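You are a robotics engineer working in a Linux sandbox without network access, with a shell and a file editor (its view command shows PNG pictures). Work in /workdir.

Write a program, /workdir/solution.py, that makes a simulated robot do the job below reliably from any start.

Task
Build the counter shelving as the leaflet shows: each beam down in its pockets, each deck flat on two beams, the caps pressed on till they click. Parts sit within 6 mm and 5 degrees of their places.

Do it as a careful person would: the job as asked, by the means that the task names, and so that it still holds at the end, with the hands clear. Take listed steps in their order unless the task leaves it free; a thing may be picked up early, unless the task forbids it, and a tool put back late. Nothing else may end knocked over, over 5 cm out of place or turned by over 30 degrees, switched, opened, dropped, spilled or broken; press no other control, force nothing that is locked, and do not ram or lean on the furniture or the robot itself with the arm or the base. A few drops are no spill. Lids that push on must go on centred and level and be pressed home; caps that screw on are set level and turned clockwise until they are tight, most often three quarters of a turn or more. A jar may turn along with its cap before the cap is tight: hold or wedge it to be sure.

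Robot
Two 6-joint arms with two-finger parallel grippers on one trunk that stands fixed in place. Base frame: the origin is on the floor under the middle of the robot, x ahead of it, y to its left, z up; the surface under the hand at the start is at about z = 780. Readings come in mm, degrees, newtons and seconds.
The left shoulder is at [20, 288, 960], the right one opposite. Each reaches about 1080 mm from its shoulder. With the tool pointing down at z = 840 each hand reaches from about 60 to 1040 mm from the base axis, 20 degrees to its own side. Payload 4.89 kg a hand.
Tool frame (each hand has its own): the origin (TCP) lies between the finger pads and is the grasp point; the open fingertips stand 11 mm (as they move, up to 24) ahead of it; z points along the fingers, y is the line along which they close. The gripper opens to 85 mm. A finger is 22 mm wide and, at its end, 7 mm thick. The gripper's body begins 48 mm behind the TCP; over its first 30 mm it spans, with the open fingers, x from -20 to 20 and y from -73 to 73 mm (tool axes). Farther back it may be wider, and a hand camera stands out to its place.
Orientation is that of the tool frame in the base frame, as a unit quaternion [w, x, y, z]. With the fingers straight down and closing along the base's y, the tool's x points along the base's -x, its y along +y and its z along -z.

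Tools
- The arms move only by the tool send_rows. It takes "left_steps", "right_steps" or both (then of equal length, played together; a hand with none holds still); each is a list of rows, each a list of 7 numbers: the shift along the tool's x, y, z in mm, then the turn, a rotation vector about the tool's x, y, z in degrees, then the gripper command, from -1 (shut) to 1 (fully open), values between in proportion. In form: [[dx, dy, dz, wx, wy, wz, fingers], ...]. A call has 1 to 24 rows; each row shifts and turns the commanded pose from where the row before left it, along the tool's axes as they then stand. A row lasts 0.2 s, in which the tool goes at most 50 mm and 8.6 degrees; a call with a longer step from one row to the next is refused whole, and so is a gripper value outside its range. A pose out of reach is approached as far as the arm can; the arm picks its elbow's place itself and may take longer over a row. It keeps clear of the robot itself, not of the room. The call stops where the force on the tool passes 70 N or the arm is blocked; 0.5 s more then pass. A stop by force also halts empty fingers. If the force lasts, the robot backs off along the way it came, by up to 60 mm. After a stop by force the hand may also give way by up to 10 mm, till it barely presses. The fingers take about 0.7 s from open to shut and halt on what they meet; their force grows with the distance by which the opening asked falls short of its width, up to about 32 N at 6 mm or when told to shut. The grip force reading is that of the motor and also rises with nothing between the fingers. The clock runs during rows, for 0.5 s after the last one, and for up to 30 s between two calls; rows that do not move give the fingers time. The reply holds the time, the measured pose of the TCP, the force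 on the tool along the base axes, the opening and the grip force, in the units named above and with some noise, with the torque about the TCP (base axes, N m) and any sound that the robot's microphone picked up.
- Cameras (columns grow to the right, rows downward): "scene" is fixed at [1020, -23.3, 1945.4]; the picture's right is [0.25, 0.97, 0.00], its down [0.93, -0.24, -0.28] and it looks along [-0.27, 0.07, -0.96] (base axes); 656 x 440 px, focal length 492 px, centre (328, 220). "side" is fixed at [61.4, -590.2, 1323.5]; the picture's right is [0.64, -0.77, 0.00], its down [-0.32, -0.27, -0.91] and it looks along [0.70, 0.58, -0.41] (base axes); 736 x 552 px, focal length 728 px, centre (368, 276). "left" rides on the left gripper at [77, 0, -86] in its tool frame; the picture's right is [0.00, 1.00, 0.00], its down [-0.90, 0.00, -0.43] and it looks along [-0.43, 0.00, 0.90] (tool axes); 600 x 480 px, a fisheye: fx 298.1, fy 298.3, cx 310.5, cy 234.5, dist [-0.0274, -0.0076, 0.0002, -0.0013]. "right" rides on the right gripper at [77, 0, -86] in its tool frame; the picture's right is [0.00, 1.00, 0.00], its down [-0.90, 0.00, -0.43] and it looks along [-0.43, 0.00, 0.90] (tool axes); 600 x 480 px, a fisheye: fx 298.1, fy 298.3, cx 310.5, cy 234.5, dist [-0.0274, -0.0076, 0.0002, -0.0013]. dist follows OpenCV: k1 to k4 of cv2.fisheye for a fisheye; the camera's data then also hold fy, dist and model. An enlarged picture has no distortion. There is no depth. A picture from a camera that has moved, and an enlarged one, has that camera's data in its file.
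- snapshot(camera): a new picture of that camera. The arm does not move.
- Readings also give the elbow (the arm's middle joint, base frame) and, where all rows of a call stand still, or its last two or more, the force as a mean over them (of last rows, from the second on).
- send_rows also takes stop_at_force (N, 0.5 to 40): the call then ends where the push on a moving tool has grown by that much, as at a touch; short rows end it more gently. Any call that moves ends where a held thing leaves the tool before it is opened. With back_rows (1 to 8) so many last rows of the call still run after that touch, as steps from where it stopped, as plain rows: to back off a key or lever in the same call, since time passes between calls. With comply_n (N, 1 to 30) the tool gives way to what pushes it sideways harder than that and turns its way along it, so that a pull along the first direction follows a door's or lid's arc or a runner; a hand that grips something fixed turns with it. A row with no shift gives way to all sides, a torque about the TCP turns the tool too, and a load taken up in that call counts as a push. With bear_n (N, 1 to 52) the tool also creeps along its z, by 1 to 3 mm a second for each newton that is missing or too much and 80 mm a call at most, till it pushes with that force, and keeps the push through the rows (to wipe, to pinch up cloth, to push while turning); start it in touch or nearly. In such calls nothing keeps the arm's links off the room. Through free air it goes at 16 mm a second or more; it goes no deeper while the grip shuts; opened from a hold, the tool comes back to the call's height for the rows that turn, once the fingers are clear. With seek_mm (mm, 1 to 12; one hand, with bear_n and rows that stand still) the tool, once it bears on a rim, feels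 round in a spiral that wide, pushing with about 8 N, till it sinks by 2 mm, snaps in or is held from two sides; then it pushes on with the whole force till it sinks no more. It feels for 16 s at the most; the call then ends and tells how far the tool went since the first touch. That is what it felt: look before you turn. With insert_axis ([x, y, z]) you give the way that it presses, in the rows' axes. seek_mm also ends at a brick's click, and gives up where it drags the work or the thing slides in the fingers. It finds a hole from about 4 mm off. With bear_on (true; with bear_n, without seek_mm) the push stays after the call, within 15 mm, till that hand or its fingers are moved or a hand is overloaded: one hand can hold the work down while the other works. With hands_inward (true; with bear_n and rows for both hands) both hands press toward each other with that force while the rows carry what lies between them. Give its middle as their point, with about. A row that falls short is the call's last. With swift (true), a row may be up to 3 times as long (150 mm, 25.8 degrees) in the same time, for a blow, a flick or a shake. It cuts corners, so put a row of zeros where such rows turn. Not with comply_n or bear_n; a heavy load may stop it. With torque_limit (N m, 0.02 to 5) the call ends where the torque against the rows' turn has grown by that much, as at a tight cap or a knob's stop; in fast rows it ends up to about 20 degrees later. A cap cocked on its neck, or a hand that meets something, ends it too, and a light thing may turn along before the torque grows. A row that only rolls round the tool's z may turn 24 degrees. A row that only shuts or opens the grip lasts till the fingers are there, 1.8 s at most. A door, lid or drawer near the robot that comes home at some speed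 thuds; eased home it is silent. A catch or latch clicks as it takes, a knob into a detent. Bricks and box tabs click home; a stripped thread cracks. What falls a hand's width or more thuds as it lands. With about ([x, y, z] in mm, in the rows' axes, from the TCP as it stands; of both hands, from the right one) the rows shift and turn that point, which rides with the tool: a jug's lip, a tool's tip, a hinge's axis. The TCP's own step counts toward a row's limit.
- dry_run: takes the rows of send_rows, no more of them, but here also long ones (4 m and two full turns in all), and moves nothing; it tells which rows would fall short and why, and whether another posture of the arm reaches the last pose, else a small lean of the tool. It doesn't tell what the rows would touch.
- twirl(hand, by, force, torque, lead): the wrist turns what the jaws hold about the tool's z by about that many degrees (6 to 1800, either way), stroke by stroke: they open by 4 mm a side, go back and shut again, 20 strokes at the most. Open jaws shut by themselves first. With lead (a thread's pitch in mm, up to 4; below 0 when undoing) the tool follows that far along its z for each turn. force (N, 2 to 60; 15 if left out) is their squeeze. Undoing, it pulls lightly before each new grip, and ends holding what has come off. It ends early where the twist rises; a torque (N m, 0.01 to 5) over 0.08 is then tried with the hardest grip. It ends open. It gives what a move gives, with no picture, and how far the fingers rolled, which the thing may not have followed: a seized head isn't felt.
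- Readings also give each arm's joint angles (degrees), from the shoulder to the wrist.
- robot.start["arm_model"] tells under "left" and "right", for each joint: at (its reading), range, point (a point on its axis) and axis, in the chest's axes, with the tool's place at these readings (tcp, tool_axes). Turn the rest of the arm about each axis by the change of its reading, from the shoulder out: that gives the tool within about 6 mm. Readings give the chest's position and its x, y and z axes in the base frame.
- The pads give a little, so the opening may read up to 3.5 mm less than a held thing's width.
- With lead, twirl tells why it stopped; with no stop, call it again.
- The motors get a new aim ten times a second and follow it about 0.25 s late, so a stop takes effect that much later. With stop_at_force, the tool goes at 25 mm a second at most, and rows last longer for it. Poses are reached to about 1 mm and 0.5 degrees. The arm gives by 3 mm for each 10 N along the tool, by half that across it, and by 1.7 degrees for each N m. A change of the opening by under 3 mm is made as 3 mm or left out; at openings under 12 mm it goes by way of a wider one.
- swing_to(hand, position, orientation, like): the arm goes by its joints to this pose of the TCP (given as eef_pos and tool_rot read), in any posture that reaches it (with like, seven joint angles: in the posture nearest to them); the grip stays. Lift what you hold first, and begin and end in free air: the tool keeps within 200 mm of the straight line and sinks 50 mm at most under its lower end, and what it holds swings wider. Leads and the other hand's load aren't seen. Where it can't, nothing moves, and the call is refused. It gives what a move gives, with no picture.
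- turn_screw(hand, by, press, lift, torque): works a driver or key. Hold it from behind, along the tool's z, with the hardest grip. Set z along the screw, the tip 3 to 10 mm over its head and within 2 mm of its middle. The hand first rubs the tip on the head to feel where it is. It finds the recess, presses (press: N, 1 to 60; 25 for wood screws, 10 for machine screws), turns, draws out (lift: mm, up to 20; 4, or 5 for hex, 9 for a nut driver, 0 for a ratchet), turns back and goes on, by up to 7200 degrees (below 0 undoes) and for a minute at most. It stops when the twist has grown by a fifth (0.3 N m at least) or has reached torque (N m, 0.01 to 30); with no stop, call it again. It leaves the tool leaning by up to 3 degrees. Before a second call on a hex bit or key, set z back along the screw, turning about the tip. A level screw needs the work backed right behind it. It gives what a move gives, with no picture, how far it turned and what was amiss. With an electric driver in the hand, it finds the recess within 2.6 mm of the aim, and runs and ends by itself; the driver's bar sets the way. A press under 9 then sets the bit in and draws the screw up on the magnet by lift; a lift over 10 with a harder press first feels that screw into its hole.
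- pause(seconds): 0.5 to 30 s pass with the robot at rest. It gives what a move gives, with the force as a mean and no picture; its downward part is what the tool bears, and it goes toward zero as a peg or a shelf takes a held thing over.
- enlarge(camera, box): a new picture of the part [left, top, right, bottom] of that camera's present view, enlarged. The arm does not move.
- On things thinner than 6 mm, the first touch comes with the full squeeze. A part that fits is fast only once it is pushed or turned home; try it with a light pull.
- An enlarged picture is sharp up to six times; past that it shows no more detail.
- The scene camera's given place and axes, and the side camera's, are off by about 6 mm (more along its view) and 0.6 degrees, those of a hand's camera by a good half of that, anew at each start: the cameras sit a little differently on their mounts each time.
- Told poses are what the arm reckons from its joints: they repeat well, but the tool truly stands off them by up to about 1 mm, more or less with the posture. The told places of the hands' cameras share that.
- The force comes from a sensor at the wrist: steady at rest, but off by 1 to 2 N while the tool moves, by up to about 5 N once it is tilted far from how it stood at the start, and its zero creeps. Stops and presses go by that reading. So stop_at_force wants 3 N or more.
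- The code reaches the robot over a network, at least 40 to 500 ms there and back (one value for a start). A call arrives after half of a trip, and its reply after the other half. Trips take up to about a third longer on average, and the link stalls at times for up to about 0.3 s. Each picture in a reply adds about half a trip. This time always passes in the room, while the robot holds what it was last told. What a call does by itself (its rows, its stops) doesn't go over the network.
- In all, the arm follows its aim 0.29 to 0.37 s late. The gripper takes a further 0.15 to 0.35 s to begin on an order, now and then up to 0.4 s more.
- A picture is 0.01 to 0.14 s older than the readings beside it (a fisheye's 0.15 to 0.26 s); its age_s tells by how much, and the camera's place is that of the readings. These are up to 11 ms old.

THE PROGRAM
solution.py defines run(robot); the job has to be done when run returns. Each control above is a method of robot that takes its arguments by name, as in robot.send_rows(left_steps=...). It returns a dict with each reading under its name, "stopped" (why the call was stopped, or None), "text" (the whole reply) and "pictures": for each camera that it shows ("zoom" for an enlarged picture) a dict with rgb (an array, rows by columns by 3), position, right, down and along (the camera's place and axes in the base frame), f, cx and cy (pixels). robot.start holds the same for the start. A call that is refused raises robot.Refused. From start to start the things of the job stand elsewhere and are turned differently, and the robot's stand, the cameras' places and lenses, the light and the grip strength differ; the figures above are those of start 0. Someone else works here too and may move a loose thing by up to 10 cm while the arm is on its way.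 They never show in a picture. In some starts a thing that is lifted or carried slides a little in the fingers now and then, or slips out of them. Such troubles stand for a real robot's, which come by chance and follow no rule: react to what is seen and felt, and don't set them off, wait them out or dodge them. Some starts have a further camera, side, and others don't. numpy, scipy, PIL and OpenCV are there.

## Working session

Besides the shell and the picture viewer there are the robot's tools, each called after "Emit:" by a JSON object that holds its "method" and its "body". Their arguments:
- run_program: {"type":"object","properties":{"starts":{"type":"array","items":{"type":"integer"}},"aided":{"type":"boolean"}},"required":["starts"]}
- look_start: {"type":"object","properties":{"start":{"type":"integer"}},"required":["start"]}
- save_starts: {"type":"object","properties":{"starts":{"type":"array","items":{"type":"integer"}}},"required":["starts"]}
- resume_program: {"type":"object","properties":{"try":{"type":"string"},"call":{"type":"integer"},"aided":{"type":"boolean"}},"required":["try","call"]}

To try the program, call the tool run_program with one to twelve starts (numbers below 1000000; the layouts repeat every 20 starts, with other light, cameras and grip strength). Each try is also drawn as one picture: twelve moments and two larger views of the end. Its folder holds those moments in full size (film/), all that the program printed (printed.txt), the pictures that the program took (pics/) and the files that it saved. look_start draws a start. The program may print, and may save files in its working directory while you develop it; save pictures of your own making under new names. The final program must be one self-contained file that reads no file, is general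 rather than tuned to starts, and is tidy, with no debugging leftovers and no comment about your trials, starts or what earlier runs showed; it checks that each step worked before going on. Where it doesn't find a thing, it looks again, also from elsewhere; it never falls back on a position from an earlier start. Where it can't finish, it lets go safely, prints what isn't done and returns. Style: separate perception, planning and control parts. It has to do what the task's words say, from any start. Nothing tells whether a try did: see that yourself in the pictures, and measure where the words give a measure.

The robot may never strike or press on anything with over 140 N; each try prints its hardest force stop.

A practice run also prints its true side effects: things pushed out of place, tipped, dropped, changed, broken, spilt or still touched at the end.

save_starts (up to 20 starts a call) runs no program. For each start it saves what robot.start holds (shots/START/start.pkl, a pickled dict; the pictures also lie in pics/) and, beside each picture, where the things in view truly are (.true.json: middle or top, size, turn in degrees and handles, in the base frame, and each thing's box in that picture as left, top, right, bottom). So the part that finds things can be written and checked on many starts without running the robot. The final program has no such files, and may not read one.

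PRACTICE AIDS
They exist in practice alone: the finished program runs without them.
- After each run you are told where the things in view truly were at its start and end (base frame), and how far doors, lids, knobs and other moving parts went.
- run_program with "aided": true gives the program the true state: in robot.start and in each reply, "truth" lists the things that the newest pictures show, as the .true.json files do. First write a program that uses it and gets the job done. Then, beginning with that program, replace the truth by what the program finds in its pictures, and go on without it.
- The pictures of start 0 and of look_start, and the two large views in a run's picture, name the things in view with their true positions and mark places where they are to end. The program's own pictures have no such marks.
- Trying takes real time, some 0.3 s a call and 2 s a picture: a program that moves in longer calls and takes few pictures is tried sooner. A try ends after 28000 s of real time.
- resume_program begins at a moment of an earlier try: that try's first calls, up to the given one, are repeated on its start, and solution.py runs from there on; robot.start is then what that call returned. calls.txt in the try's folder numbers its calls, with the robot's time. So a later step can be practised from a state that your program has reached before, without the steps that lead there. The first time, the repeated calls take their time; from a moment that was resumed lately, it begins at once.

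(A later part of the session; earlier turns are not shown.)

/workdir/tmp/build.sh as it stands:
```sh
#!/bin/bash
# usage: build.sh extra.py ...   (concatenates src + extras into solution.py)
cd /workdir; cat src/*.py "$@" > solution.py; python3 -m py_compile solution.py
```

```bash
cd /workdir; cat src/m_watch.py
```

```text
# ---------------------------------------------------------------- control: keeping the scene up to date

SEAT_SLACK = {POST: np.array([2.0, 2.0, 8.0, 1.0, 1.0, 1.0]), BEAM: np.array([2.0, 2.0, 6.0, 0.3, 4.0, 1.0]),
              DECK: np.array([3.0, 3.0, 5.0, 3.0, 3.0, 2.0]), CAP: np.array([1.0, 1.0, 4.0, 1.0, 1.0, 1.0])}
UNKNOWN_BENCH = Shape("bench", [block((560, 1500), (-1200, 1200), (0, TABLE_Z + 265))])


def box_round(place, reach, height):
    """Two corners of the space over the bench round a place."""
    return np.r_[np.maximum(place - reach, BENCH[0])[:2], TABLE_Z], np.r_[np.minimum(place + reach, BENCH[1])[:2], TABLE_Z + height]


class Lookout:
    """Moves the hands' cameras about and keeps the scene true to what they show."""

    def __init__(self, rig):
        self.rig, self.scene = rig, None
        self.unseen, self.refuted = dict(COUNTS), {shape: [] for shape in COUNTS}

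    @property
    def free_arms(self):
        return [arm for arm in self.rig.arms.values() if not arm.load]

    def solids(self):
        return self.scene.solids() if self.scene else Solids([Thing(UNKNOWN_BENCH, np.eye(4)), Thing(TRUNK, np.eye(4))])

    def missing(self, shape, least_merit=0.0):
        """How many parts of a shape aren't known, or not that well."""
        known = [part for part in self.scene.loose if part.merit >= least_merit] + self.scene.shelving() + self.rig.loads()
        return max(COUNTS[shape] - sum(thing.shape is shape for thing in known), 0)

    def overview(self):
        views = []
        for arm in self.free_arms:
            arm.other.park(self.solids())
            for q in overview_postures(arm.space(self.solids()), arm.side):
                if arm.go(q, self.solids()):
                    views.append(self.rig.picture(arm.side, OVERVIEW_CROP))
        return views

    def survey(self):
        """Calibrates the cameras and finds everything on the bench."""
        for arm in self.rig.arms.values():
            arm.straight(shifted(arm.aim, max(TABLE_Z + 370 - arm.aim[2, 3], 0) * Z), 40.0)
        views = self.overview()
        calibrate(views)
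        learn_table_tone(views)
        stand = find_stand(views)
        known = [stand] if stand else []
        tray = find_tray(views, known)
        base = tray and find_base(views, known, Thing(BASE, shifted(tray.T, PLATE_THICKNESS * Z)))
        if not base:
            raise Trouble("the base plate wasn't found")
        self.scene = Scene(tray, stand, base)
        self.detect(views)
        self.scene.clutter = Clutter(views, self.scene.things(), tray)
        self.peek(views, POST)

    def detect(self, views, low=BENCH[0], high=BENCH[1] + 63 * Z):
        """Adds to the scene the missing parts that the views show between two corners."""
        for shape in (shape for shape in COUNTS if self.missing(shape, SURE_MERIT)):
            found = find_parts(shape, views, self.scene.things(), self.missing(shape, SURE_MERIT), low, high)
            log("found", shape.kind, [(part.at, part.merit) for part in found] if len(found) < 3 else len(found))
            for part in found:
                self.admit(part)
            self.unseen[shape] = min(self.unseen[shape], self.missing(shape, SURE_MERIT))

    def admit(self, part):
        """Takes a newly found part into the scene. One that is seen well takes the place of one that isn't."""
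        shape, sure = part.shape, part.merit > SURE_MERIT
        if sure and not self.missing(shape):
            self.scene.loose.remove(min((other for other in self.scene.loose if other.shape is shape), key=lambda other: other.merit))
        if self.missing(shape) and (sure or all(math.dist(part.at, place) > 120 for place in self.refuted[shape])):
            self.scene.loose.append(part)
            if self.scene.clutter:
                self.scene.clutter.leave_out([part])

    def peek(self, views, shape):
        """Looks into the places that the views leave hidden, while a part of this shape is missing."""
        views, done = list(views), np.zeros((1, 3))
        for _ in range(3):
            spots = hidden_places(self.scene, views)
            spots = spots[spatial.distance.cdist(spots, done).min(1) > 100]
            if len(spots) < 4 or not self.missing(shape, SURE_MERIT):
                return
            close = spatial.distance.cdist(spots, spots) < 130
            spots = spots[close[close.sum(1).argmax()]]
            done = np.vstack([done, spots.mean(0)])
            log("peek", done[-1], len(spots))
            views += self.views(spots, 260.0, 3)
            self.detect(views, *box_round(done[-1], 280, 63))

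    def look_over(self, *doubted):
        """Looks over the whole bench again, and gives up the parts of these shapes that were never seen well."""
        views = self.overview()
        if self.rig.shaken or self.scene.possible_stands:
            self.find_fixtures(views)
        self.scene.loose = [part for part in self.scene.loose if part.shape not in doubted or part.merit > SURE_MERIT]
        self.refresh(views)
        self.detect(views)
        self.detect(views, *box_round(self.scene.base.at, 170, 290))
        return views

    def search(self, shape):
        """Looks everywhere for the parts of a shape."""
        self.peek(self.look_over(shape), shape)
        self.unseen[shape] = self.missing(shape, SURE_MERIT)

    def find_fixtures(self, views):
        """Finds the stand, the tray and the shelving anew."""
        scene, self.rig.shaken = self.scene, False
        scene.stand, scene.possible_stands = find_stand(views) or scene.stand, []
        known = [scene.stand] if scene.stand else []
        tray, shelving = find_tray(views, known), find_base(views, known, joined(scene.shelving()))
        log("fixtures", tray and inv(scene.tray.T) @ tray.T, shelving and inv(scene.base.T) @ shelving.T)
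        if tray:
            scene.move_tray(tray.T)
        if shelving:
            scene.move_shelving(shelving.T)

    def follow_stand(self, arm, shift):
        """Finds the stand anew after a hand may have moved it by up to this shift. Till then all such places count as taken."""
        scene, stand = self.scene, self.scene.stand
        scene.possible_stands = [Thing(STAND, shifted(stand.T, share * shift)) for share in np.linspace(0, 1, 2 + int(np.linalg.norm(shift) / 25))]
        side = math.copysign(1, apply(inv(stand.T), arm.T[:3, 3])[1])
        points = apply(stand.T, sheet((0, 200), (20, STAND_HALF_WIDTH), 90) * (1, side, 1) @ STAND_FOLD.T)
        views = self.views(np.vstack([points, points + shift]), 330.0, 2, stand, arm)
        found = best_fit(scene.possible_stands, views, scene.things(stand), (20, 15, 8, 4, 2))
        log("stand", found.score, found.support, found.T, found.at - scene.stand_place)
        if found.score < 0.45:
            self.rig.shaken = True
            raise Trouble("the stand isn't where it was")
        scene.stand, scene.possible_stands = found, []

    def catch_up(self, shape):
        """Looks again where things may have been moved unseen, and all over if a part of this shape has gone."""
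        places = [place[:2] for place in self.rig.stirred]
        for k, place in enumerate(places):
            if all(math.dist(place, other) > 130 for other in places[:k]):
                log("stirred", place)
                self.search_near(np.r_[place, TABLE_Z])
        if self.missing(shape) > self.unseen[shape]:
            log("one has gone")
            self.search(shape)
        self.rig.stirred.clear()

    def view(self, points, distance, earlier, subject, favourite):
        """A picture of some points from the best new side that an arm can reach, or None."""
        hiders, options = Solids(self.scene.things(subject)), []
        for arm in dict.fromkeys(filter(None, [favourite, *self.free_arms])):
            toll = 0 if favourite in (None, arm) else 45
            if not toll or not options or options[0][0] > toll:
                space = Space(arm.kinematics, self.solids(), arm.parked_other, arm.opening, arm.load)
                found = viewpoints(space, arm.q, points, hiders, distance, new_side([view.eye for view in earlier], subject))
                options += [(cost + toll, arm, q) for cost, q in itertools.islice(found, 3)]
        for _, arm, q in sorted(options, key=lambda option: option[0]):
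            arm.other.park(self.solids())
            if arm.go(q, self.solids()):
                return self.rig.picture_of(arm, padded(points, 28))
        return None

    def views(self, points, distance, count, subject=None, favourite=None):
        views = []
        for _ in range(count):
            views += filter(None, [self.view(points, distance, views, subject, favourite)])
        return views

    def inspect(self, part, arm, *other_poses):
        """Looks closely at a loose part. Tells whether it lies about where it was thought to, or at one of the other poses."""
        shape, poses = part.shape, (part.T, *other_poses)
        points = np.vstack([apply(T, shape.spheres[::1 + len(poses) * len(shape.spheres) // 24, :3]) for T in poses])
        views = self.views(points, VIEW_DISTANCE[shape.kind], 2, part, arm)
        others = self.scene.things(part)
        tries = [fit(part, views, others, (3, 1.5, 1), np.full(6, 2.0)), fit(part, views, others)]
        tries = [way_up(tried, views, others) for tried in tries]
        tries += [fit_part(shape, T, views, others) for T in poses]
        # A post's pockets repeat, so it also fits fairly well when taken to lie a level farther along.
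        tries += [fit(Thing(POST, tries[1].T @ pose(shift * Z)), views, others) for shift in both(LEVEL_PITCH) if shape is POST]
        tolls = [0.0, 0.015, *[0.03] * len(poses), 0.12, 0.12]
        merits = [merit(tried, views, others) - 0.1 * self.scene.floats(tried, part) - toll for tried, toll in zip(tries, tolls)]
        log("inspect", shape.kind, part.at, merits, [gap(t.T, part.T) for t in tries])
        if max(merits) < SURE_MERIT:
            tries += find_parts(shape, views, others, 1, *box_round(points.mean(0), 200, 63))
            merits += [tried.merit - 0.1 for tried in tries[len(merits):]]
            log("  wider", merits[-1], tries[-1].at)
        if max(merits) > 0.42:
            part.T, part.merit = tries[int(np.argmax(merits))].T, max(merits)
            self.refresh(views, part)
            return True
        self.scene.loose.remove(part)
        self.refuted[shape] += [part.at] * (part.merit < SURE_MERIT)
        self.search_near(part.at, views)
        return False

    def refresh(self, views, *without):
        """Fits the loose parts that these views show well, and forgets those that have gone."""
        for part in [part for part in self.scene.loose if not any(part is other for other in without)]:
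            others = self.scene.things(part)
            shown = [len(s.edges) for s in sightings_of(part, views, others)]
            if sum(shown) > 0.3 * len(part.shape.edges):
                fitted = fit(part, views, others, slack=np.array([3.0, 3.0, 3.0, 4.0, 4.0, 4.0]))
                if fitted.score > 0.55 and len(shown) > 1:
                    part.T = fitted.T
                elif fitted.score < 0.35 and colour_share(part, views, others) < 0.4:
                    log("gone", part.shape.kind, part.at, fitted.score)
                    self.scene.loose.remove(part)
                    self.rig.stirred.append(part.at)

    def search_near(self, place, views=()):
        """Looks for missing parts within a good hand's length of a place."""
        points = place * (1, 1, 0) + sheet((-150, 150), (-150, 150), 75) + (TABLE_Z + 30) * Z
        views = [*views, *self.views(points, 330.0, 3)]
        self.refresh(views)
        self.detect(views, *box_round(place, 260, 63))
        if np.linalg.norm((place - self.scene.base.at)[:2]) < 250:
            self.detect(views, *box_round(self.scene.base.at, 170, 290))

    def glance(self, part, arm):
        """A last look at a part from just before the touch, to see that it is still there."""
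        views, others = self.pictures_of(arm, padded(part.spheres()[:, :3], 20)), self.scene.things(part)
        if shown_edges(part, views, others) < 25:
            return
        fitted = fit(part, views, others, (4, 2, 1), np.full(6, 1.5))
        log("glance", fitted.score, fitted.support, fitted.at - part.at, gap(fitted.T, part.T)[1])
        if fitted.score < 0.4:
            raise Trouble(f"a {part.shape.kind} has moved")
        part.T = fitted.T

    def watch(self, arm, tools, points):
        """Sets the other hand's camera beside the way that an arm is about to go. Tells whether it could."""
        helper, solids = arm.other, self.solids()
        postures = filter(lambda q: q is not None, (arm.space(solids).posture(T) for T in tools))
        swept = np.vstack([arm.spheres(q) for q in (arm.q, *postures)]) + (0, 0, 0, 12)
        hiders = Solids([*self.scene.things(), arm.hand(tools[-1])])
        space = Space(helper.kinematics, solids, swept, helper.width)
        found = viewpoints(space, helper.q, points, hiders, 300.0, along_level(unit(tools[-1][:3, 1] * (1, 1, 0) - 0.01 * X)))
        return any(helper.go(q, solids) for _, q in itertools.islice(found, 3))

    def find_load(self, arm, views=None):
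        """Fits the part in a hand to pictures. Tells whether they agree with where it is then taken to be."""
        held, others = arm.held(), self.scene.things()
        if views is None:
            views = self.pictures_of(arm, padded(held.spheres()[:, :3], 25))
        for view in views:
            view.blockers = [blocker for blocker in view.blockers if blocker.shape is not held.shape]
        closing = np.abs(arm.load.T[1, :3]) > 0.7
        loose, tight = np.r_[np.where(closing, 1.5, 8.0), np.where(closing, 10.0, 1.0)], np.r_[[1.0] * 3, np.where(closing, 0.05, 0.5)]
        side_on = shown_edges(held, [view for view in views if view.camera is not self.rig.cameras[arm.side]], others) > 20
        well_seen = side_on or held.shape in (POST, DECK)
        sag = unit(arm.T[:3, 1] * arm.T[2, 1] - Z)
        sunk = [Thing(held.shape, shifted(held.T, depth * sag)) for depth in (0, 5, 10)[:3 if well_seen else 1]]
        best = best_fit(sunk, views, others, (4, 3, 1.5, 1), loose if well_seen else tight)
        if best.score < 0.7:
            slips = [arm.T @ pose((x, 0, z + 12), rot(Y, turn)) @ pose(-12 * Z) @ arm.load.T
                     for turn in both(0, 5, 11, 20, 30) for x, z in ((0, 0), (7, 0), (-7, 0), (0, 7))]
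            other = best_fit([Thing(held.shape, T) for T in slips], views, others, (6, 4, 2, 1), loose)
            best = other if other.score > best.score + (0.03 if side_on else 0.25) else best
        log("load", len(views), side_on, best.score, best.support, inv(held.T) @ best.T)
        if best.score > 0.3:
            arm.load.T = inv(arm.T) @ best.T
        return best.score > 0.3 or shown_edges(held, views, others) < 25

    def find_shelving(self, views, side_views=(), hiders=()):
        """Fits the shelving to a hand's pictures, ties the other hand's to it, and finds the lean of each post."""
        scene = self.scene
        others = [*scene.things(*scene.shelving()), *hiders]
        scores = []
        for group in (group for group in (views, side_views) if shown_edges(joined(scene.shelving()), group, others) >= 35):
            whole = fit(joined(scene.shelving()), group, others, (5, 3, 1.5, 1), np.array([3.0, 3.0, 1.5, 0.2, 0.2, 0.7]))
            log("shelving", whole.score, whole.support, inv(scene.base.T) @ whole.T)
            scores.append(whole.score)
            if whole.score < 0.35:
                continue
            if group is views:
                scene.move_shelving(whole.T)
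            for view in group:
                view.registration = scene.base.T @ inv(whole.T) @ view.registration
        if scores and min(scores) < 0.35 and max(scores) < 0.5:
            self.rig.shaken = True
            raise Trouble("the shelving isn't where it was")
        for slot, post in scene.built.items():
            if slot.shape is POST:
                fitted = fit(post, [*views, *side_views], [*scene.things(post), *hiders], (3, 1.5, 1), np.array([0.7, 0.7, 0.3, 0.3, 0.3, 0.3]))
                if fitted.score > 0.5 and fitted.support > 25:
                    post.T = fitted.T
                log("  post", slot.i, slot.j, fitted.score, fitted.support, apply(inv(scene.base.T) @ post.T, 125 * Z) - apply(slot.local, 125 * Z))

    def seated(self, slot, T, views):
        """Whether a part lies at its seat T, going by these views or, if they leave a doubt, by closer ones."""
        others = self.scene.things(self.scene.built.get(slot))
        for closer in (False, True):
            if closer:
                self.scene.built[slot] = Thing(slot.shape, T)
                views = self.views(apply(T, WATCHED[slot.shape]), 260.0, 3, self.scene.built[slot])
                del self.scene.built[slot]
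                self.find_shelving(views, hiders=[Thing(slot.shape, T)])
            part = fit(Thing(slot.shape, T), views, others, (5, 3, 1.5, 1), SEAT_SLACK[slot.shape])
            distance, angle = gap(part.T, T)
            log("SEATED", slot, part.score, part.support, inv(T) @ part.T)
            if part.score > 0.45 and distance < 3.5 and angle < 3.5:
                return True
        self.detect(views, *box_round(self.scene.base.at, 170, 290))
        for part in self.scene.loose:
            if part.shape is slot.shape and any(np.all(np.less(gap(part.T @ S, T), (4, 5))) for S in part.shape.symmetries):
                self.scene.loose.remove(part)
                return True
        return False

    def pictures_of(self, arm, *groups):
        """A picture from where the hand stands of each group of points that its camera can see."""
        pictures = (self.rig.picture_of(arm, points) for points in groups)
        return [picture for picture in pictures if picture]
```

```bash
cd /workdir; cat src/n_handle.py
```

```text
# ---------------------------------------------------------------- control: handling parts

ENTRY = {POST: SOCKET_DEPTH, BEAM: POCKET_HEIGHT, DECK: DECK_CLEAT, CAP: CAP_HEIGHT - CAP_ROOF}
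DRAG_PRESS, GIVE = 8.0, 0.5


class Handler:
    """Takes parts, draws them nearer, lays them down and builds them in."""

    def __init__(self, rig, lookout):
        self.rig, self.lookout = rig, lookout

    @property
    def scene(self):
        return self.lookout.scene

    def travel(self, arm, T, opening=None):
        solids = self.scene.solids()
        arm.other.park(solids)
        if opening is not None:
            arm.back_off(solids)
            arm.set_opening(opening)
        q = arm.kinematics.posture(T)
        if q is None or not arm.go(q, solids):
            raise Trouble(f"the {arm.side} arm has no way there")

    @contextlib.contextmanager
    def attempt(self, arm, T):
        """Notes a failure at the tool pose T, and then backs the hand out the way it came."""
        try:
            yield
        except Trouble:
            self.scene.failures.append(T)
            arm.retrace()
            raise

    def take(self, pick):
        arm, part, planned = pick.arm, pick.part, pick.T
        with self.attempt(arm, planned):
            self.travel(arm, shifted(planned, pick.back), pick.opening)
            self.lookout.glance(part, arm)
        T = pick.T
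        with self.attempt(arm, T):
            arm.reach(shifted(T, 28 * unit(pick.back)), 14.0)
            stopped = arm.reach(T, 5.0, stop_at_force=6)
            log("approach", stopped, inv(T) @ arm.T, arm.force)
            if stopped and gap(arm.T, T)[0] > 3:
                raise Trouble(f"the fingers met something on the way to a {part.shape.kind}")
            self.lift(pick, [shifted(P, T[:3, 3] - planned[:3, 3]) for P in pick.lifts])
        if pick.pull is None:
            self.lookout.find_load(arm)
        else:
            self.pull_free(arm, pick.pull)

    def pull_free(self, arm, way):
        """Pulls the held part out of a wedge and lets go. If it sits tight, the other hand holds the tray down."""
        start, helper = arm.T, arm.other
        try:
            if not self.pull(arm, start, way, 12, 20):
                hold = tray_hold(self.scene, helper, start[:3, 3], way)
                if hold is None:
                    raise Trouble("no hand can hold the tray")
                with self.attempt(helper, hold):
                    self.travel(helper, shifted(hold, 25 * Z), 0)
                    self.touch(helper, hold)
                    self.press(helper, 48)
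                    self.rig.shaken = True
                    self.pull(arm, start, way, 46, 600)
                helper.straight(shifted(helper.T, 30 * Z), 10.0, 1)
        finally:
            if arm.load:
                self.scene.loose.append(arm.held())
                self.scene.failures.append(start)
                self.release(arm)

    def pull(self, arm, start, way, most, patience):
        """Pulls steadily with up to so much force, for so many seconds at most. Tells whether the part came free."""
        along, unloaded, until = unit(way), arm.force, self.rig.time + patience
        left, drag = np.linalg.norm(way), 0.0
        while self.rig.time < until and (left > 0 or drag > 8 and left > -30):
            step = np.clip(GIVE * (most - drag), 0, 2.5)
            if arm.straight(shifted(arm.aim, step * along), 2.5, 2 if step > 1.5 else 16):
                break
            left, drag = (way - (arm.T - start)[:3, 3]) @ along, (unloaded - arm.force) @ along
            log("  pull", left, drag, arm.force, arm.other.force, arm.other.T[:3, 3])
        arm.straight(arm.T, 5.0, 2)
        return left <= 0 and drag <= 8

    def lift(self, pick, poses):
        """Shuts the fingers on a part and draws it out; puts it back if it doesn't come."""
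        arm, part, grasp, mark = pick.arm, pick.part, pick.grasp, len(pick.arm.trail)
        try:
            arm.set_opening(0)
            log("shut", arm.width, grasp.width, arm.force, arm.reading("gripper_force"))
            if not -4.0 < arm.width - grasp.width < 5.0:
                raise Trouble(f"the fingers didn't shut on a {part.shape.kind}")
            self.scene.loose.remove(part)
            arm.load, arm.grip = Thing(part.shape, grasp.held), arm.width
            for P in poses:
                arm.creep(P, 12.0)
            log("lifted", arm.width, arm.force)
            if not -4.0 < arm.width - grasp.width < 1.5:
                raise Trouble(f"a {part.shape.kind} lies askew in the fingers")
        except Lost:
            raise
        except Trouble:
            arm.retrace(mark)
            if arm.load:
                self.scene.loose.append(part)
            arm.load = None
            arm.set_opening(pick.opening)
            raise

    def release(self, arm):
        arm.load = None
        arm.set_opening(arm.width + 14)
        arm.straight(arm.aim @ pose(-30 * Z), 5.0, 1, stop_at_force=8)
        arm.trail = []

    def put_down(self, arm, placing):
        above, down = (P @ inv(arm.load.T) for P in placing.poses)
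        with self.attempt(arm, down):
            self.travel(arm, above)
            self.lookout.find_load(arm)
            down = placing.poses[-1] @ inv(arm.load.T)
            arm.creep(shifted(down, 35 * Z))
            arm.reach(shifted(down, -10 * Z), 4.0, stop_at_force=5)
            log("put down", arm.T[2, 3] - down[2, 3])
            if arm.T[2, 3] - down[2, 3] > 15:
                raise Trouble(f"something lies where a {arm.load.shape.kind} was to go")
        self.scene.loose.append(arm.held())
        self.release(arm)

    def drag(self, drag):
        """Moves a part along with the shut fingertips or a held beam. Returns the pose that it should then have."""
        arm, part, planned = drag.arm, drag.part, drag.part.T
        with self.attempt(arm, drag.tools[0]):
            self.travel(arm, shifted(drag.tools[0], 12 * Z), 0)
            self.lookout.glance(part, arm)
        tools = [shifted(T, (part.at - planned[:3, 3]) * (1, 1, 0)) for T in drag.tools]
        with self.attempt(arm, drag.tools[0]):
            arm.creep(shifted(tools[0], 10 * Z))
            done = self.draw(arm, tools) if drag.pressed else self.push(arm, tools)
        arm.straight(shifted(arm.T, 12 * Z - 6 * (not drag.pressed) * unit(tools[-1][:3, 3] - tools[0][:3, 3])), 5.0, 1, stop_at_force=8)
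        self.scene.failures.append(drag.tools[0])
        self.scene.drag_goals[part], end = drag.goals, blend(planned, drag.end, done)
        if not drag.pressed and done < 0.5:
            self.scene.jams.append((end[:3, 3], (tools[-1] - tools[0])[:3, 3]))
        return end

    def draw(self, arm, tools):
        """Presses on a part from above and keeps that press along the tool poses. Returns the share of the way that it held."""
        arm.rest()
        unloaded = arm.force
        stopped = arm.reach(shifted(tools[0], -12 * Z), 2.0, 1, stop_at_force=3)
        log("touch", bool(stopped), arm.T[:3, 3] - tools[0][:3, 3], arm.force - unloaded)
        if not stopped:
            raise Trouble("the fingertips didn't meet the part that they were to draw")
        arm.straight(shifted(arm.aim, -DRAG_PRESS * GIVE * Z), 2.0, 2)
        level = arm.T[2, 3]
        for done, (A, B) in enumerate(zip(tools, tools[1:])):
            push = arm.force - unloaded
            log("  drag", done, arm.T[:3, 3] - tools[0][:3, 3], push)
            rise = np.clip(0.7 * GIVE * (push[2] - DRAG_PRESS), -3, 3)
            if np.linalg.norm(push[:2]) > 12 or arm.T[2, 3] < level - 7 \
                    or arm.straight(shifted(arm.aim, B[:3, 3] - A[:3, 3] + rise * Z), 5.0, 2, stop_at_force=14):
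                return max(done - 1, 0) / (len(tools) - 1)
        return 1.0

    def push(self, arm, tools):
        """Sets the fingertips down beside a part and pushes it along. Returns the share of the way that it went."""
        if arm.reach(tools[0], 2.0, 1, stop_at_force=4):
            if arm.T[2, 3] > tools[0][2, 3] + 3:
                raise Trouble("the fingertips met something beside the part that they were to push")
            arm.straight(shifted(arm.T, 2 * Z), 2.0, 1)
        way = (tools[-1][:3, 3] - tools[0][:3, 3]) * (1, 1, 0)
        arm.straight(shifted(arm.aim, way), 5.0, 2, stop_at_force=8)
        log("push", arm.T[:3, 3] - tools[0][:3, 3], way, arm.force)
        return float(np.clip((arm.T[:3, 3] - tools[0][:3, 3]) @ way / (way @ way), 0, 1))

    def push_stand(self, push):
        arm, (start, end) = push.arm, push.tools
        way = (end - start)[:3, 3]
        with self.attempt(arm, start):
            self.travel(arm, shifted(start, -25 * unit(way)), 0)
            arm.creep(start)
            arm.straight(shifted(arm.aim, way), 5.0, 2, stop_at_force=12)
            log("stand pushed", (arm.T - start)[:3, 3], way, arm.force)
        arm.straight(shifted(arm.T, -25 * unit(way)), 5.0, 1, stop_at_force=8)
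        self.lookout.follow_stand(arm, (arm.T - start)[:3, 3] + 25 * unit(way))

    def look_at_work(self, arm, watched, close):
        """Pictures of the shelving and the held part, by the working hand and by the one that watches."""
        whole, spots = [thing.corners() for thing in self.scene.shelving()], []
        if arm.load:
            held = arm.held()
            whole.append(padded(held.spheres()[::4, :3], 15))
            spots = [padded(spot, 22) for spot in apply(held.T, SIGHTS[held.shape]) if close and arm.sees(spot)]
        return (self.lookout.pictures_of(arm, np.vstack(whole), *spots[:1]),
                self.lookout.pictures_of(arm.other, np.vstack(whole)) if watched else [])

    def locate(self, arm, slot, watched, close):
        """Finds the shelving and the held part anew."""
        views, side_views = self.look_at_work(arm, watched, close)
        self.lookout.find_shelving(views, side_views)
        if not self.lookout.find_load(arm, views + side_views):
            raise Trouble(f"the {slot} isn't where the fingers took it")

    def align(self, arm, slot, offsets, grip, watched, close):
        """Brings the held part to the first of the poses, given from its seat, that were planned for this grip."""
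        for _ in range(3):
            self.locate(arm, slot, watched, close)
            poses = [self.scene.seat(slot) @ offset for offset in offsets]
            slid = np.greater(gap(inv(grip), inv(arm.load.T)), (2.5, 1.5)).any()
            if slid and not Planner(self.scene, arm.held(), [arm]).placing(arm, held_grasp(arm), poses, 0.0, slot, 2.5):
                raise Trouble(f"the {slot} has slid too far in the fingers")
            distance, angle = gap(arm.held().T, poses[0])
            log("align", poses[0][:3, 3] - arm.held().at, angle, slid)
            arm.creep(poses[0] @ inv(arm.load.T), 5.0, 4.0)
            if distance < 2.5 and angle < 1.5:
                return

    def free_posts(self, arm):
        """Eases a beam lengthwise both ways, so that a post which it has caught and pushed along can spring back."""
        middle, along = arm.aim, arm.held().T[:3, 0]
        for shift in (3.5, -3.5, 0.0):
            arm.straight(shifted(middle, shift * along), 3.5, 2, stop_at_force=4)

    def descend(self, arm, slot, offset, watched):
        """Lowers the held part onto its seat, with more force only once it has entered. Tells whether it got there."""
        def height():
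            return arm.held().at[2] - (self.scene.seat(slot) @ offset)[2, 3]

        margin, deepest = {CAP: (4, -4), BEAM: (2.5, -1.8)}.get(slot.shape, (2.5, -2.5))
        for force in (6, 12, 20):
            stopped = arm.reach(shifted(self.scene.seat(slot) @ offset, -7 * Z) @ inv(arm.load.T), 3.0, 1, stop_at_force=force)
            log("descend", force, bool(stopped), arm.held().at - (self.scene.seat(slot) @ offset)[:3, 3], arm.force, arm.reading("wrist_torque"))
            if not deepest < height() < margin and force < 20:
                self.locate(arm, slot, watched, False)
                log("  then", height())
            if not stopped or height() < margin or height() > ENTRY[slot.shape] - 4:
                break
        if not stopped:
            arm.straight(arm.T, 5.0, 1)
        elif slot.shape is BEAM and -5 < height() < deepest:
            # The notches over a beam's tabs let it sink deeper when it is the wrong way up.
            arm.load.T = arm.load.T @ pose(rotation=rot(X, 180))
            raise Trouble(f"the {slot} is upside down")
        return -4 < height() < margin

    def press(self, arm, most):
        """Presses straight down, harder step by step, till a click is heard. Tells whether there was one."""
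        start, heard = arm.aim, len(self.rig.sounds)
        for depth in np.arange(2.5, 40, 2.5):
            stopped = arm.straight(shifted(start, -depth * Z), 2.5, 2)
            log("  press", depth, arm.T[2, 3] - start[2, 3], arm.force, self.rig.sounds[heard:])
            if stopped or self.clicked(heard) or arm.force[2] > most or arm.T[2, 3] < start[2, 3] - 12:
                break
        return self.clicked(heard)

    def clicked(self, since):
        return any("snap" in sound or "click" in sound for sound in self.rig.sounds[since:])

    def insert(self, arm, placing):
        slot, heard, grip = placing.slot, len(self.rig.sounds), arm.load.T
        offsets = [inv(self.scene.seat(slot)) @ P for P in placing.poses]
        tools = [P @ inv(arm.load.T) for P in placing.poses]
        with self.attempt(arm, tools[-1]):
            self.travel(arm, tools[0])
            points = np.vstack([apply(placing.poses[k], WATCHED[slot.shape]) for k in (0, -2, -1)])
            watched = self.lookout.watch(arm, [tools[-1] @ pose(-45 * Z), *tools], points)
            log("watched", watched, (arm.other.T @ CAMERA_MOUNT)[:3, 3] - placing.poses[-1][:3, 3])
            self.align(arm, slot, offsets, grip, watched, False)
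            for k in range(1, len(offsets) - 1):
                arm.creep(self.scene.seat(slot) @ offsets[k] @ inv(arm.load.T), 5.0)
                if slot.shape is BEAM and k == len(offsets) - 2:
                    self.free_posts(arm)
                self.align(arm, slot, offsets[k:], grip, watched, True)
            for retries in (2, 1, 0):
                mark = len(arm.trail)
                if self.descend(arm, slot, offsets[-1], watched):
                    break
                if not retries:
                    raise Trouble(f"the {slot} doesn't go in")
                arm.retrace(mark)
                self.align(arm, slot, offsets[-2:], grip, watched, True)
        if slot.shape is CAP and not self.clicked(heard):
            self.press(arm, 36)
            arm.straight(arm.T, 5.0, 2)
        self.release(arm)
        views, side_views = self.look_at_work(arm, watched, False)
        self.lookout.find_shelving(views, side_views, [Thing(slot.shape, self.scene.seat(slot) @ offsets[-1])])
        seat = self.scene.seat(slot) @ offsets[-1]
        if not self.lookout.seated(slot, seat, views + side_views):
            raise Trouble(f"the {slot} isn't in its place")
        self.scene.built[slot] = Thing(slot.shape, seat)
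        if slot.shape is CAP and not self.clicked(heard):
            self.scene.unclicked.append(slot)

    def press_home(self, slot):
        """Presses a cap that sits on its post with the shut fingertips. Tells whether it clicked."""
        top = apply(self.scene.built[slot].T, CAP_HEIGHT / 2 * Z)
        plan = fingertip_press(self.scene, self.lookout.free_arms, top)
        if not plan:
            raise Trouble(f"no hand can press on the {slot}")
        arm, T = plan
        with self.attempt(arm, T):
            self.travel(arm, shifted(T, 25 * Z), 0)
            self.lookout.find_shelving(self.look_at_work(arm, False, False)[0])
            self.touch(arm, shifted(T, apply(self.scene.built[slot].T, CAP_HEIGHT / 2 * Z) - top))
            clicked = self.press(arm, 56)
        arm.straight(shifted(arm.T, 30 * Z), 10.0, 1)
        return clicked

    def touch(self, arm, T):
        """Lowers the hand till its fingertips meet what should lie under them at this pose."""
        arm.creep(shifted(T, 12 * Z))
        if not arm.reach(shifted(T, -8 * Z), 3.0, 1, stop_at_force=5):
            raise Trouble("the fingertips didn't meet what they were to press")
```

```bash
cd /workdir; cat src/k_arm.py
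```

```text
# ---------------------------------------------------------------- control: arms and cameras

class Trouble(Exception):
    """A step didn't go as planned."""


class Lost(Trouble):
    """A part has left the fingers of a hand."""

    def __init__(self, arm):
        super().__init__(f"a part has slipped out of the {arm.side} hand")
        self.place = arm.T[:3, 3]


class Arm:
    """Turns tool poses into rows, and keeps track of the commanded pose and of what the hand holds."""

    def __init__(self, rig, side):
        self.rig, self.side = rig, side
        self.kinematics = Kinematics(side, rig.robot.start)
        self.aim, self.opening, self.load = self.T, min(self.width, MAX_OPENING), None
        self.grip, self.trail, self.barred = 0.0, [], []
        self.shoulder = self.kinematics.base * self.kinematics.flip
        resting = pose((400, 450 if side == "left" else -450, TABLE_Z + 370), np.diag([-1.0, 1.0, -1.0]))
        self.resting = next(q for q in self.kinematics.inverse(resting) if q[4] > 0)

    def reading(self, name):
        return np.array(self.rig.reply[f"{self.side}_{name}"], float)

    @property
    def T(self):
        w, x, y, z = self.reading("tool_rot")
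        return pose(self.reading("eef_pos"), Rotation.from_quat([x, y, z, w]).as_matrix())

    @property
    def q(self):
        return self.reading("joint angles")[[0, 1, 3, 4, 5, 6]]

    @property
    def force(self):
        return self.reading("ft_force")

    @property
    def width(self):
        return float(self.reading("grip_width"))

    @property
    def other(self):
        return self.rig.arms["left" if self.side == "right" else "right"]

    def held(self):
        return Thing(self.load.shape, self.T @ self.load.T)

    def hand(self, T=None):
        return Thing(hand_shape(max(round(self.width), 0)), self.T if T is None else T)

    def sees(self, point):
        """Whether the hand itself leaves its camera a clear line to a point."""
        return not Solids([self.hand()]).hide((self.T @ CAMERA_MOUNT)[:3, 3], point[None])[0]

    def spheres(self, q):
        T, joints = self.kinematics.chain(q)
        limbs, wrist = link_spheres(joints)
        load = [moved(T, self.load.spheres()[::3])] if self.load else []
        return np.vstack([limbs + LIMB_BERTH, wrist, moved(T, hand_spheres(round(MAX_OPENING))[::4]), *load])

    def parked(self):
        return self.spheres(self.resting)

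    @property
    def parked_other(self):
        """The other arm once it has made way. It stays over the bench while it holds something."""
        return self.other.spheres(self.other.q) if self.other.load else self.other.parked

    def space(self, solids):
        return Space(self.kinematics, solids, self.other.spheres(self.other.q), self.width, self.load)

    def back_off(self, solids):
        """Feels its way out of a tight place."""
        door = self.space(solids).exit(self.T)
        if gap(door, self.T)[0] > 1:
            self.reach(door, 5.0, stop_at_force=8)

    def go(self, q, solids):
        """Goes round the solids to a posture, the last stretch by feel if it is tight. Tells whether there was a way."""
        self.back_off(solids)
        space, goal = self.space(solids), self.kinematics.forward(q)
        door = space.exit(goal)
        points = space.path(self.q, q if door is goal else space.posture(door))
        if not points or any(sweep(points[-1], barred) < 30 for barred in self.barred):
            return False
        self.follow(points, space)
        if door is not goal:
            self.creep(goal)
        return True

    def park(self, solids):
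        if not self.load and sweep(self.q, self.resting) > 30 and not self.go(self.resting, solids):
            raise Trouble(f"the {self.side} arm has no way back")

    def send(self, poses, **options):
        """Goes through the poses, a row each. Returns why it was stopped, or None."""
        fingers = 2 * self.opening / MAX_OPENING - 1
        for first in range(0, len(poses), 24):
            chunk = [self.aim, *poses[first:first + 24]]
            steps = [inv(a) @ b for a, b in zip(chunk, chunk[1:])]
            rows = [[*np.round(s[:3, 3], 3).tolist(), *np.round(turn_of(s[:3, :3]), 4).tolist(), fingers] for s in steps]
            stopped = self.rig.call("send_rows", **{self.side + "_steps": rows}, **options)["stopped"]
            self.aim = self.T if stopped else chunk[-1]
            if "thud" in str(self.rig.reply.get("heard")):
                self.rig.stirred.append(chunk[len(chunk) // 2][:3, 3])
            if self.load and self.width < 0.5 * self.grip:
                self.load = None
                raise Lost(self)
            if stopped:
                return stopped
        distance, angle = gap(self.T, self.aim)
        if distance > 3 + 0.7 * np.linalg.norm(self.force) or angle > 2 + 3 * np.linalg.norm(self.reading("wrist_torque")) \
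                or not self.kinematics.inverse(self.aim):
            # Where the arm falls short of a pose, later rows count from where it got.
            self.aim = self.T
        return None

    def follow(self, points, space):
        """Moves through postures, easing in and out, and the slower the less room the hand has."""
        fine = [self.kinematics.forward(a + (b - a) * t) for a, b in zip(points, points[1:])
                for t in np.linspace(0, 1, 2 + int(sweep(a, b) / 3))[1:]]
        rooms = np.repeat([min(space.hand_room(T, 55), space.load_room(T, 55)) for T in fine[::4]], 4)
        speeds = np.clip(0.75 * rooms + 5, 18, 45)
        steps = [gap(a, b) for a, b in zip([self.aim] + fine, fine)]
        rows = np.cumsum([max(d / speed, a / min(7.0, speed / 4)) for (d, a), speed in zip(steps, speeds)])
        marks = np.r_[0.5, np.linspace(0.5, rows[-1] - 0.4, 1 + math.ceil(max(rows[-1] - 0.9, 0)))[1:]]
        poses = [fine[min(i, len(fine) - 1)] for i in np.searchsorted(rows, marks)] + [fine[-1]] * 3
        self.trail = []
        stopped = self.send(poses)
        if stopped:
            # Something isn't where it was thought to be: all is to be looked over, and this goal isn't tried again.
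            self.rig.shaken = True
            self.barred += [points[-1]] * (points[-1] is not self.resting)
            self.rest()
            raise Trouble(f"the {self.side} arm was stopped: {stopped}")
        if gap(self.T, self.aim)[0] > 3:
            self.aim = self.T

    def straight(self, T, speed=20.0, settle=0, **options):
        """Moves the tool along a line. Returns why it was stopped, or None."""
        distance, angle = gap(self.aim, T)
        self.trail.append(self.aim)
        count = max(1, math.ceil(max(distance / speed, angle / min(7.0, speed / 2))))
        return self.send([blend(self.aim, T, (i + 1) / count) for i in range(count)] + [T] * settle, **options)

    def reach(self, T, speed=20.0, settle=2, **options):
        """As straight, but makes up for the offset between the commanded and the measured pose."""
        return self.straight(pose(T[:3, 3] + self.aim[:3, 3] - self.T[:3, 3], T[:3, :3] @ self.T[:3, :3].T @ self.aim[:3, :3]),
                             speed, settle, **options)

    def creep(self, T, force=6.0, speed=5.0):
        """Reaches a pose by feel, where nothing should be in the way."""
        if self.reach(T, speed, stop_at_force=force):
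            self.rest()
            raise Trouble(f"the {self.side} hand met something")

    def retrace(self, mark=0):
        """Goes back along its straight moves, to where it stood when it had made so many of them."""
        for T in self.trail[mark:][::-1]:
            if gap(self.aim, T)[0] > 3:
                self.straight(T, 5.0, stop_at_force=12)
        del self.trail[mark:]

    def rest(self, rows=3):
        self.send([self.aim] * rows)

    def set_opening(self, opening):
        self.opening = float(np.clip(opening, 0, MAX_OPENING))
        self.send([self.aim])


class Rig:
    """The robot's arms and cameras and its latest readings.

    It notes the places where parts may have been stirred unseen, and whether the fixtures may have been shaken."""

    def __init__(self, robot):
        self.robot, self.reply, self.sounds, self.stirred, self.shaken = robot, robot.start, [], [], False
        self.arms = {side: Arm(self, side) for side in ("right", "left")}
        self.cameras = {name: Camera(p) for name, p in robot.start["pictures"].items()}

    def call(self, control, **arguments):
        try:
            self.reply = getattr(self.robot, control)(**arguments)
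        except self.robot.Refused as refusal:
            raise Trouble(f"{control} was refused: {refusal}") from refusal
        if self.reply.get("heard"):
            self.sounds.append(str(self.reply["heard"]))
        return self.reply

    @property
    def time(self):
        return self.reply["time_s"]

    def loads(self):
        return [arm.held() for arm in self.arms.values() if arm.load]

    def picture(self, name, crop):
        zoom = self.robot.enlarge(camera=name, box=crop)["pictures"]["zoom"]
        return View(zoom, self.cameras[name], [arm.hand() for arm in self.arms.values()] + self.loads(), self.arms[name].width)

    def picture_of(self, arm, points):
        """An enlarged picture of those points that a hand's camera has in view, or None."""
        camera = self.cameras[arm.side]
        crop = camera.crop(apply(inv(arm.T @ CAMERA_MOUNT @ camera.correction), points))
        return crop and self.picture(arm.side, crop)
```

```bash
cd /workdir; tmp/build.sh tmp/dev.py; rm -rf tmp/src_059; cp -r src tmp/src_059; pgrep -fa plan; df -h /workdir | tail -1
```

```text
/dev/vda        252G  7.7G   74G  10% /
```

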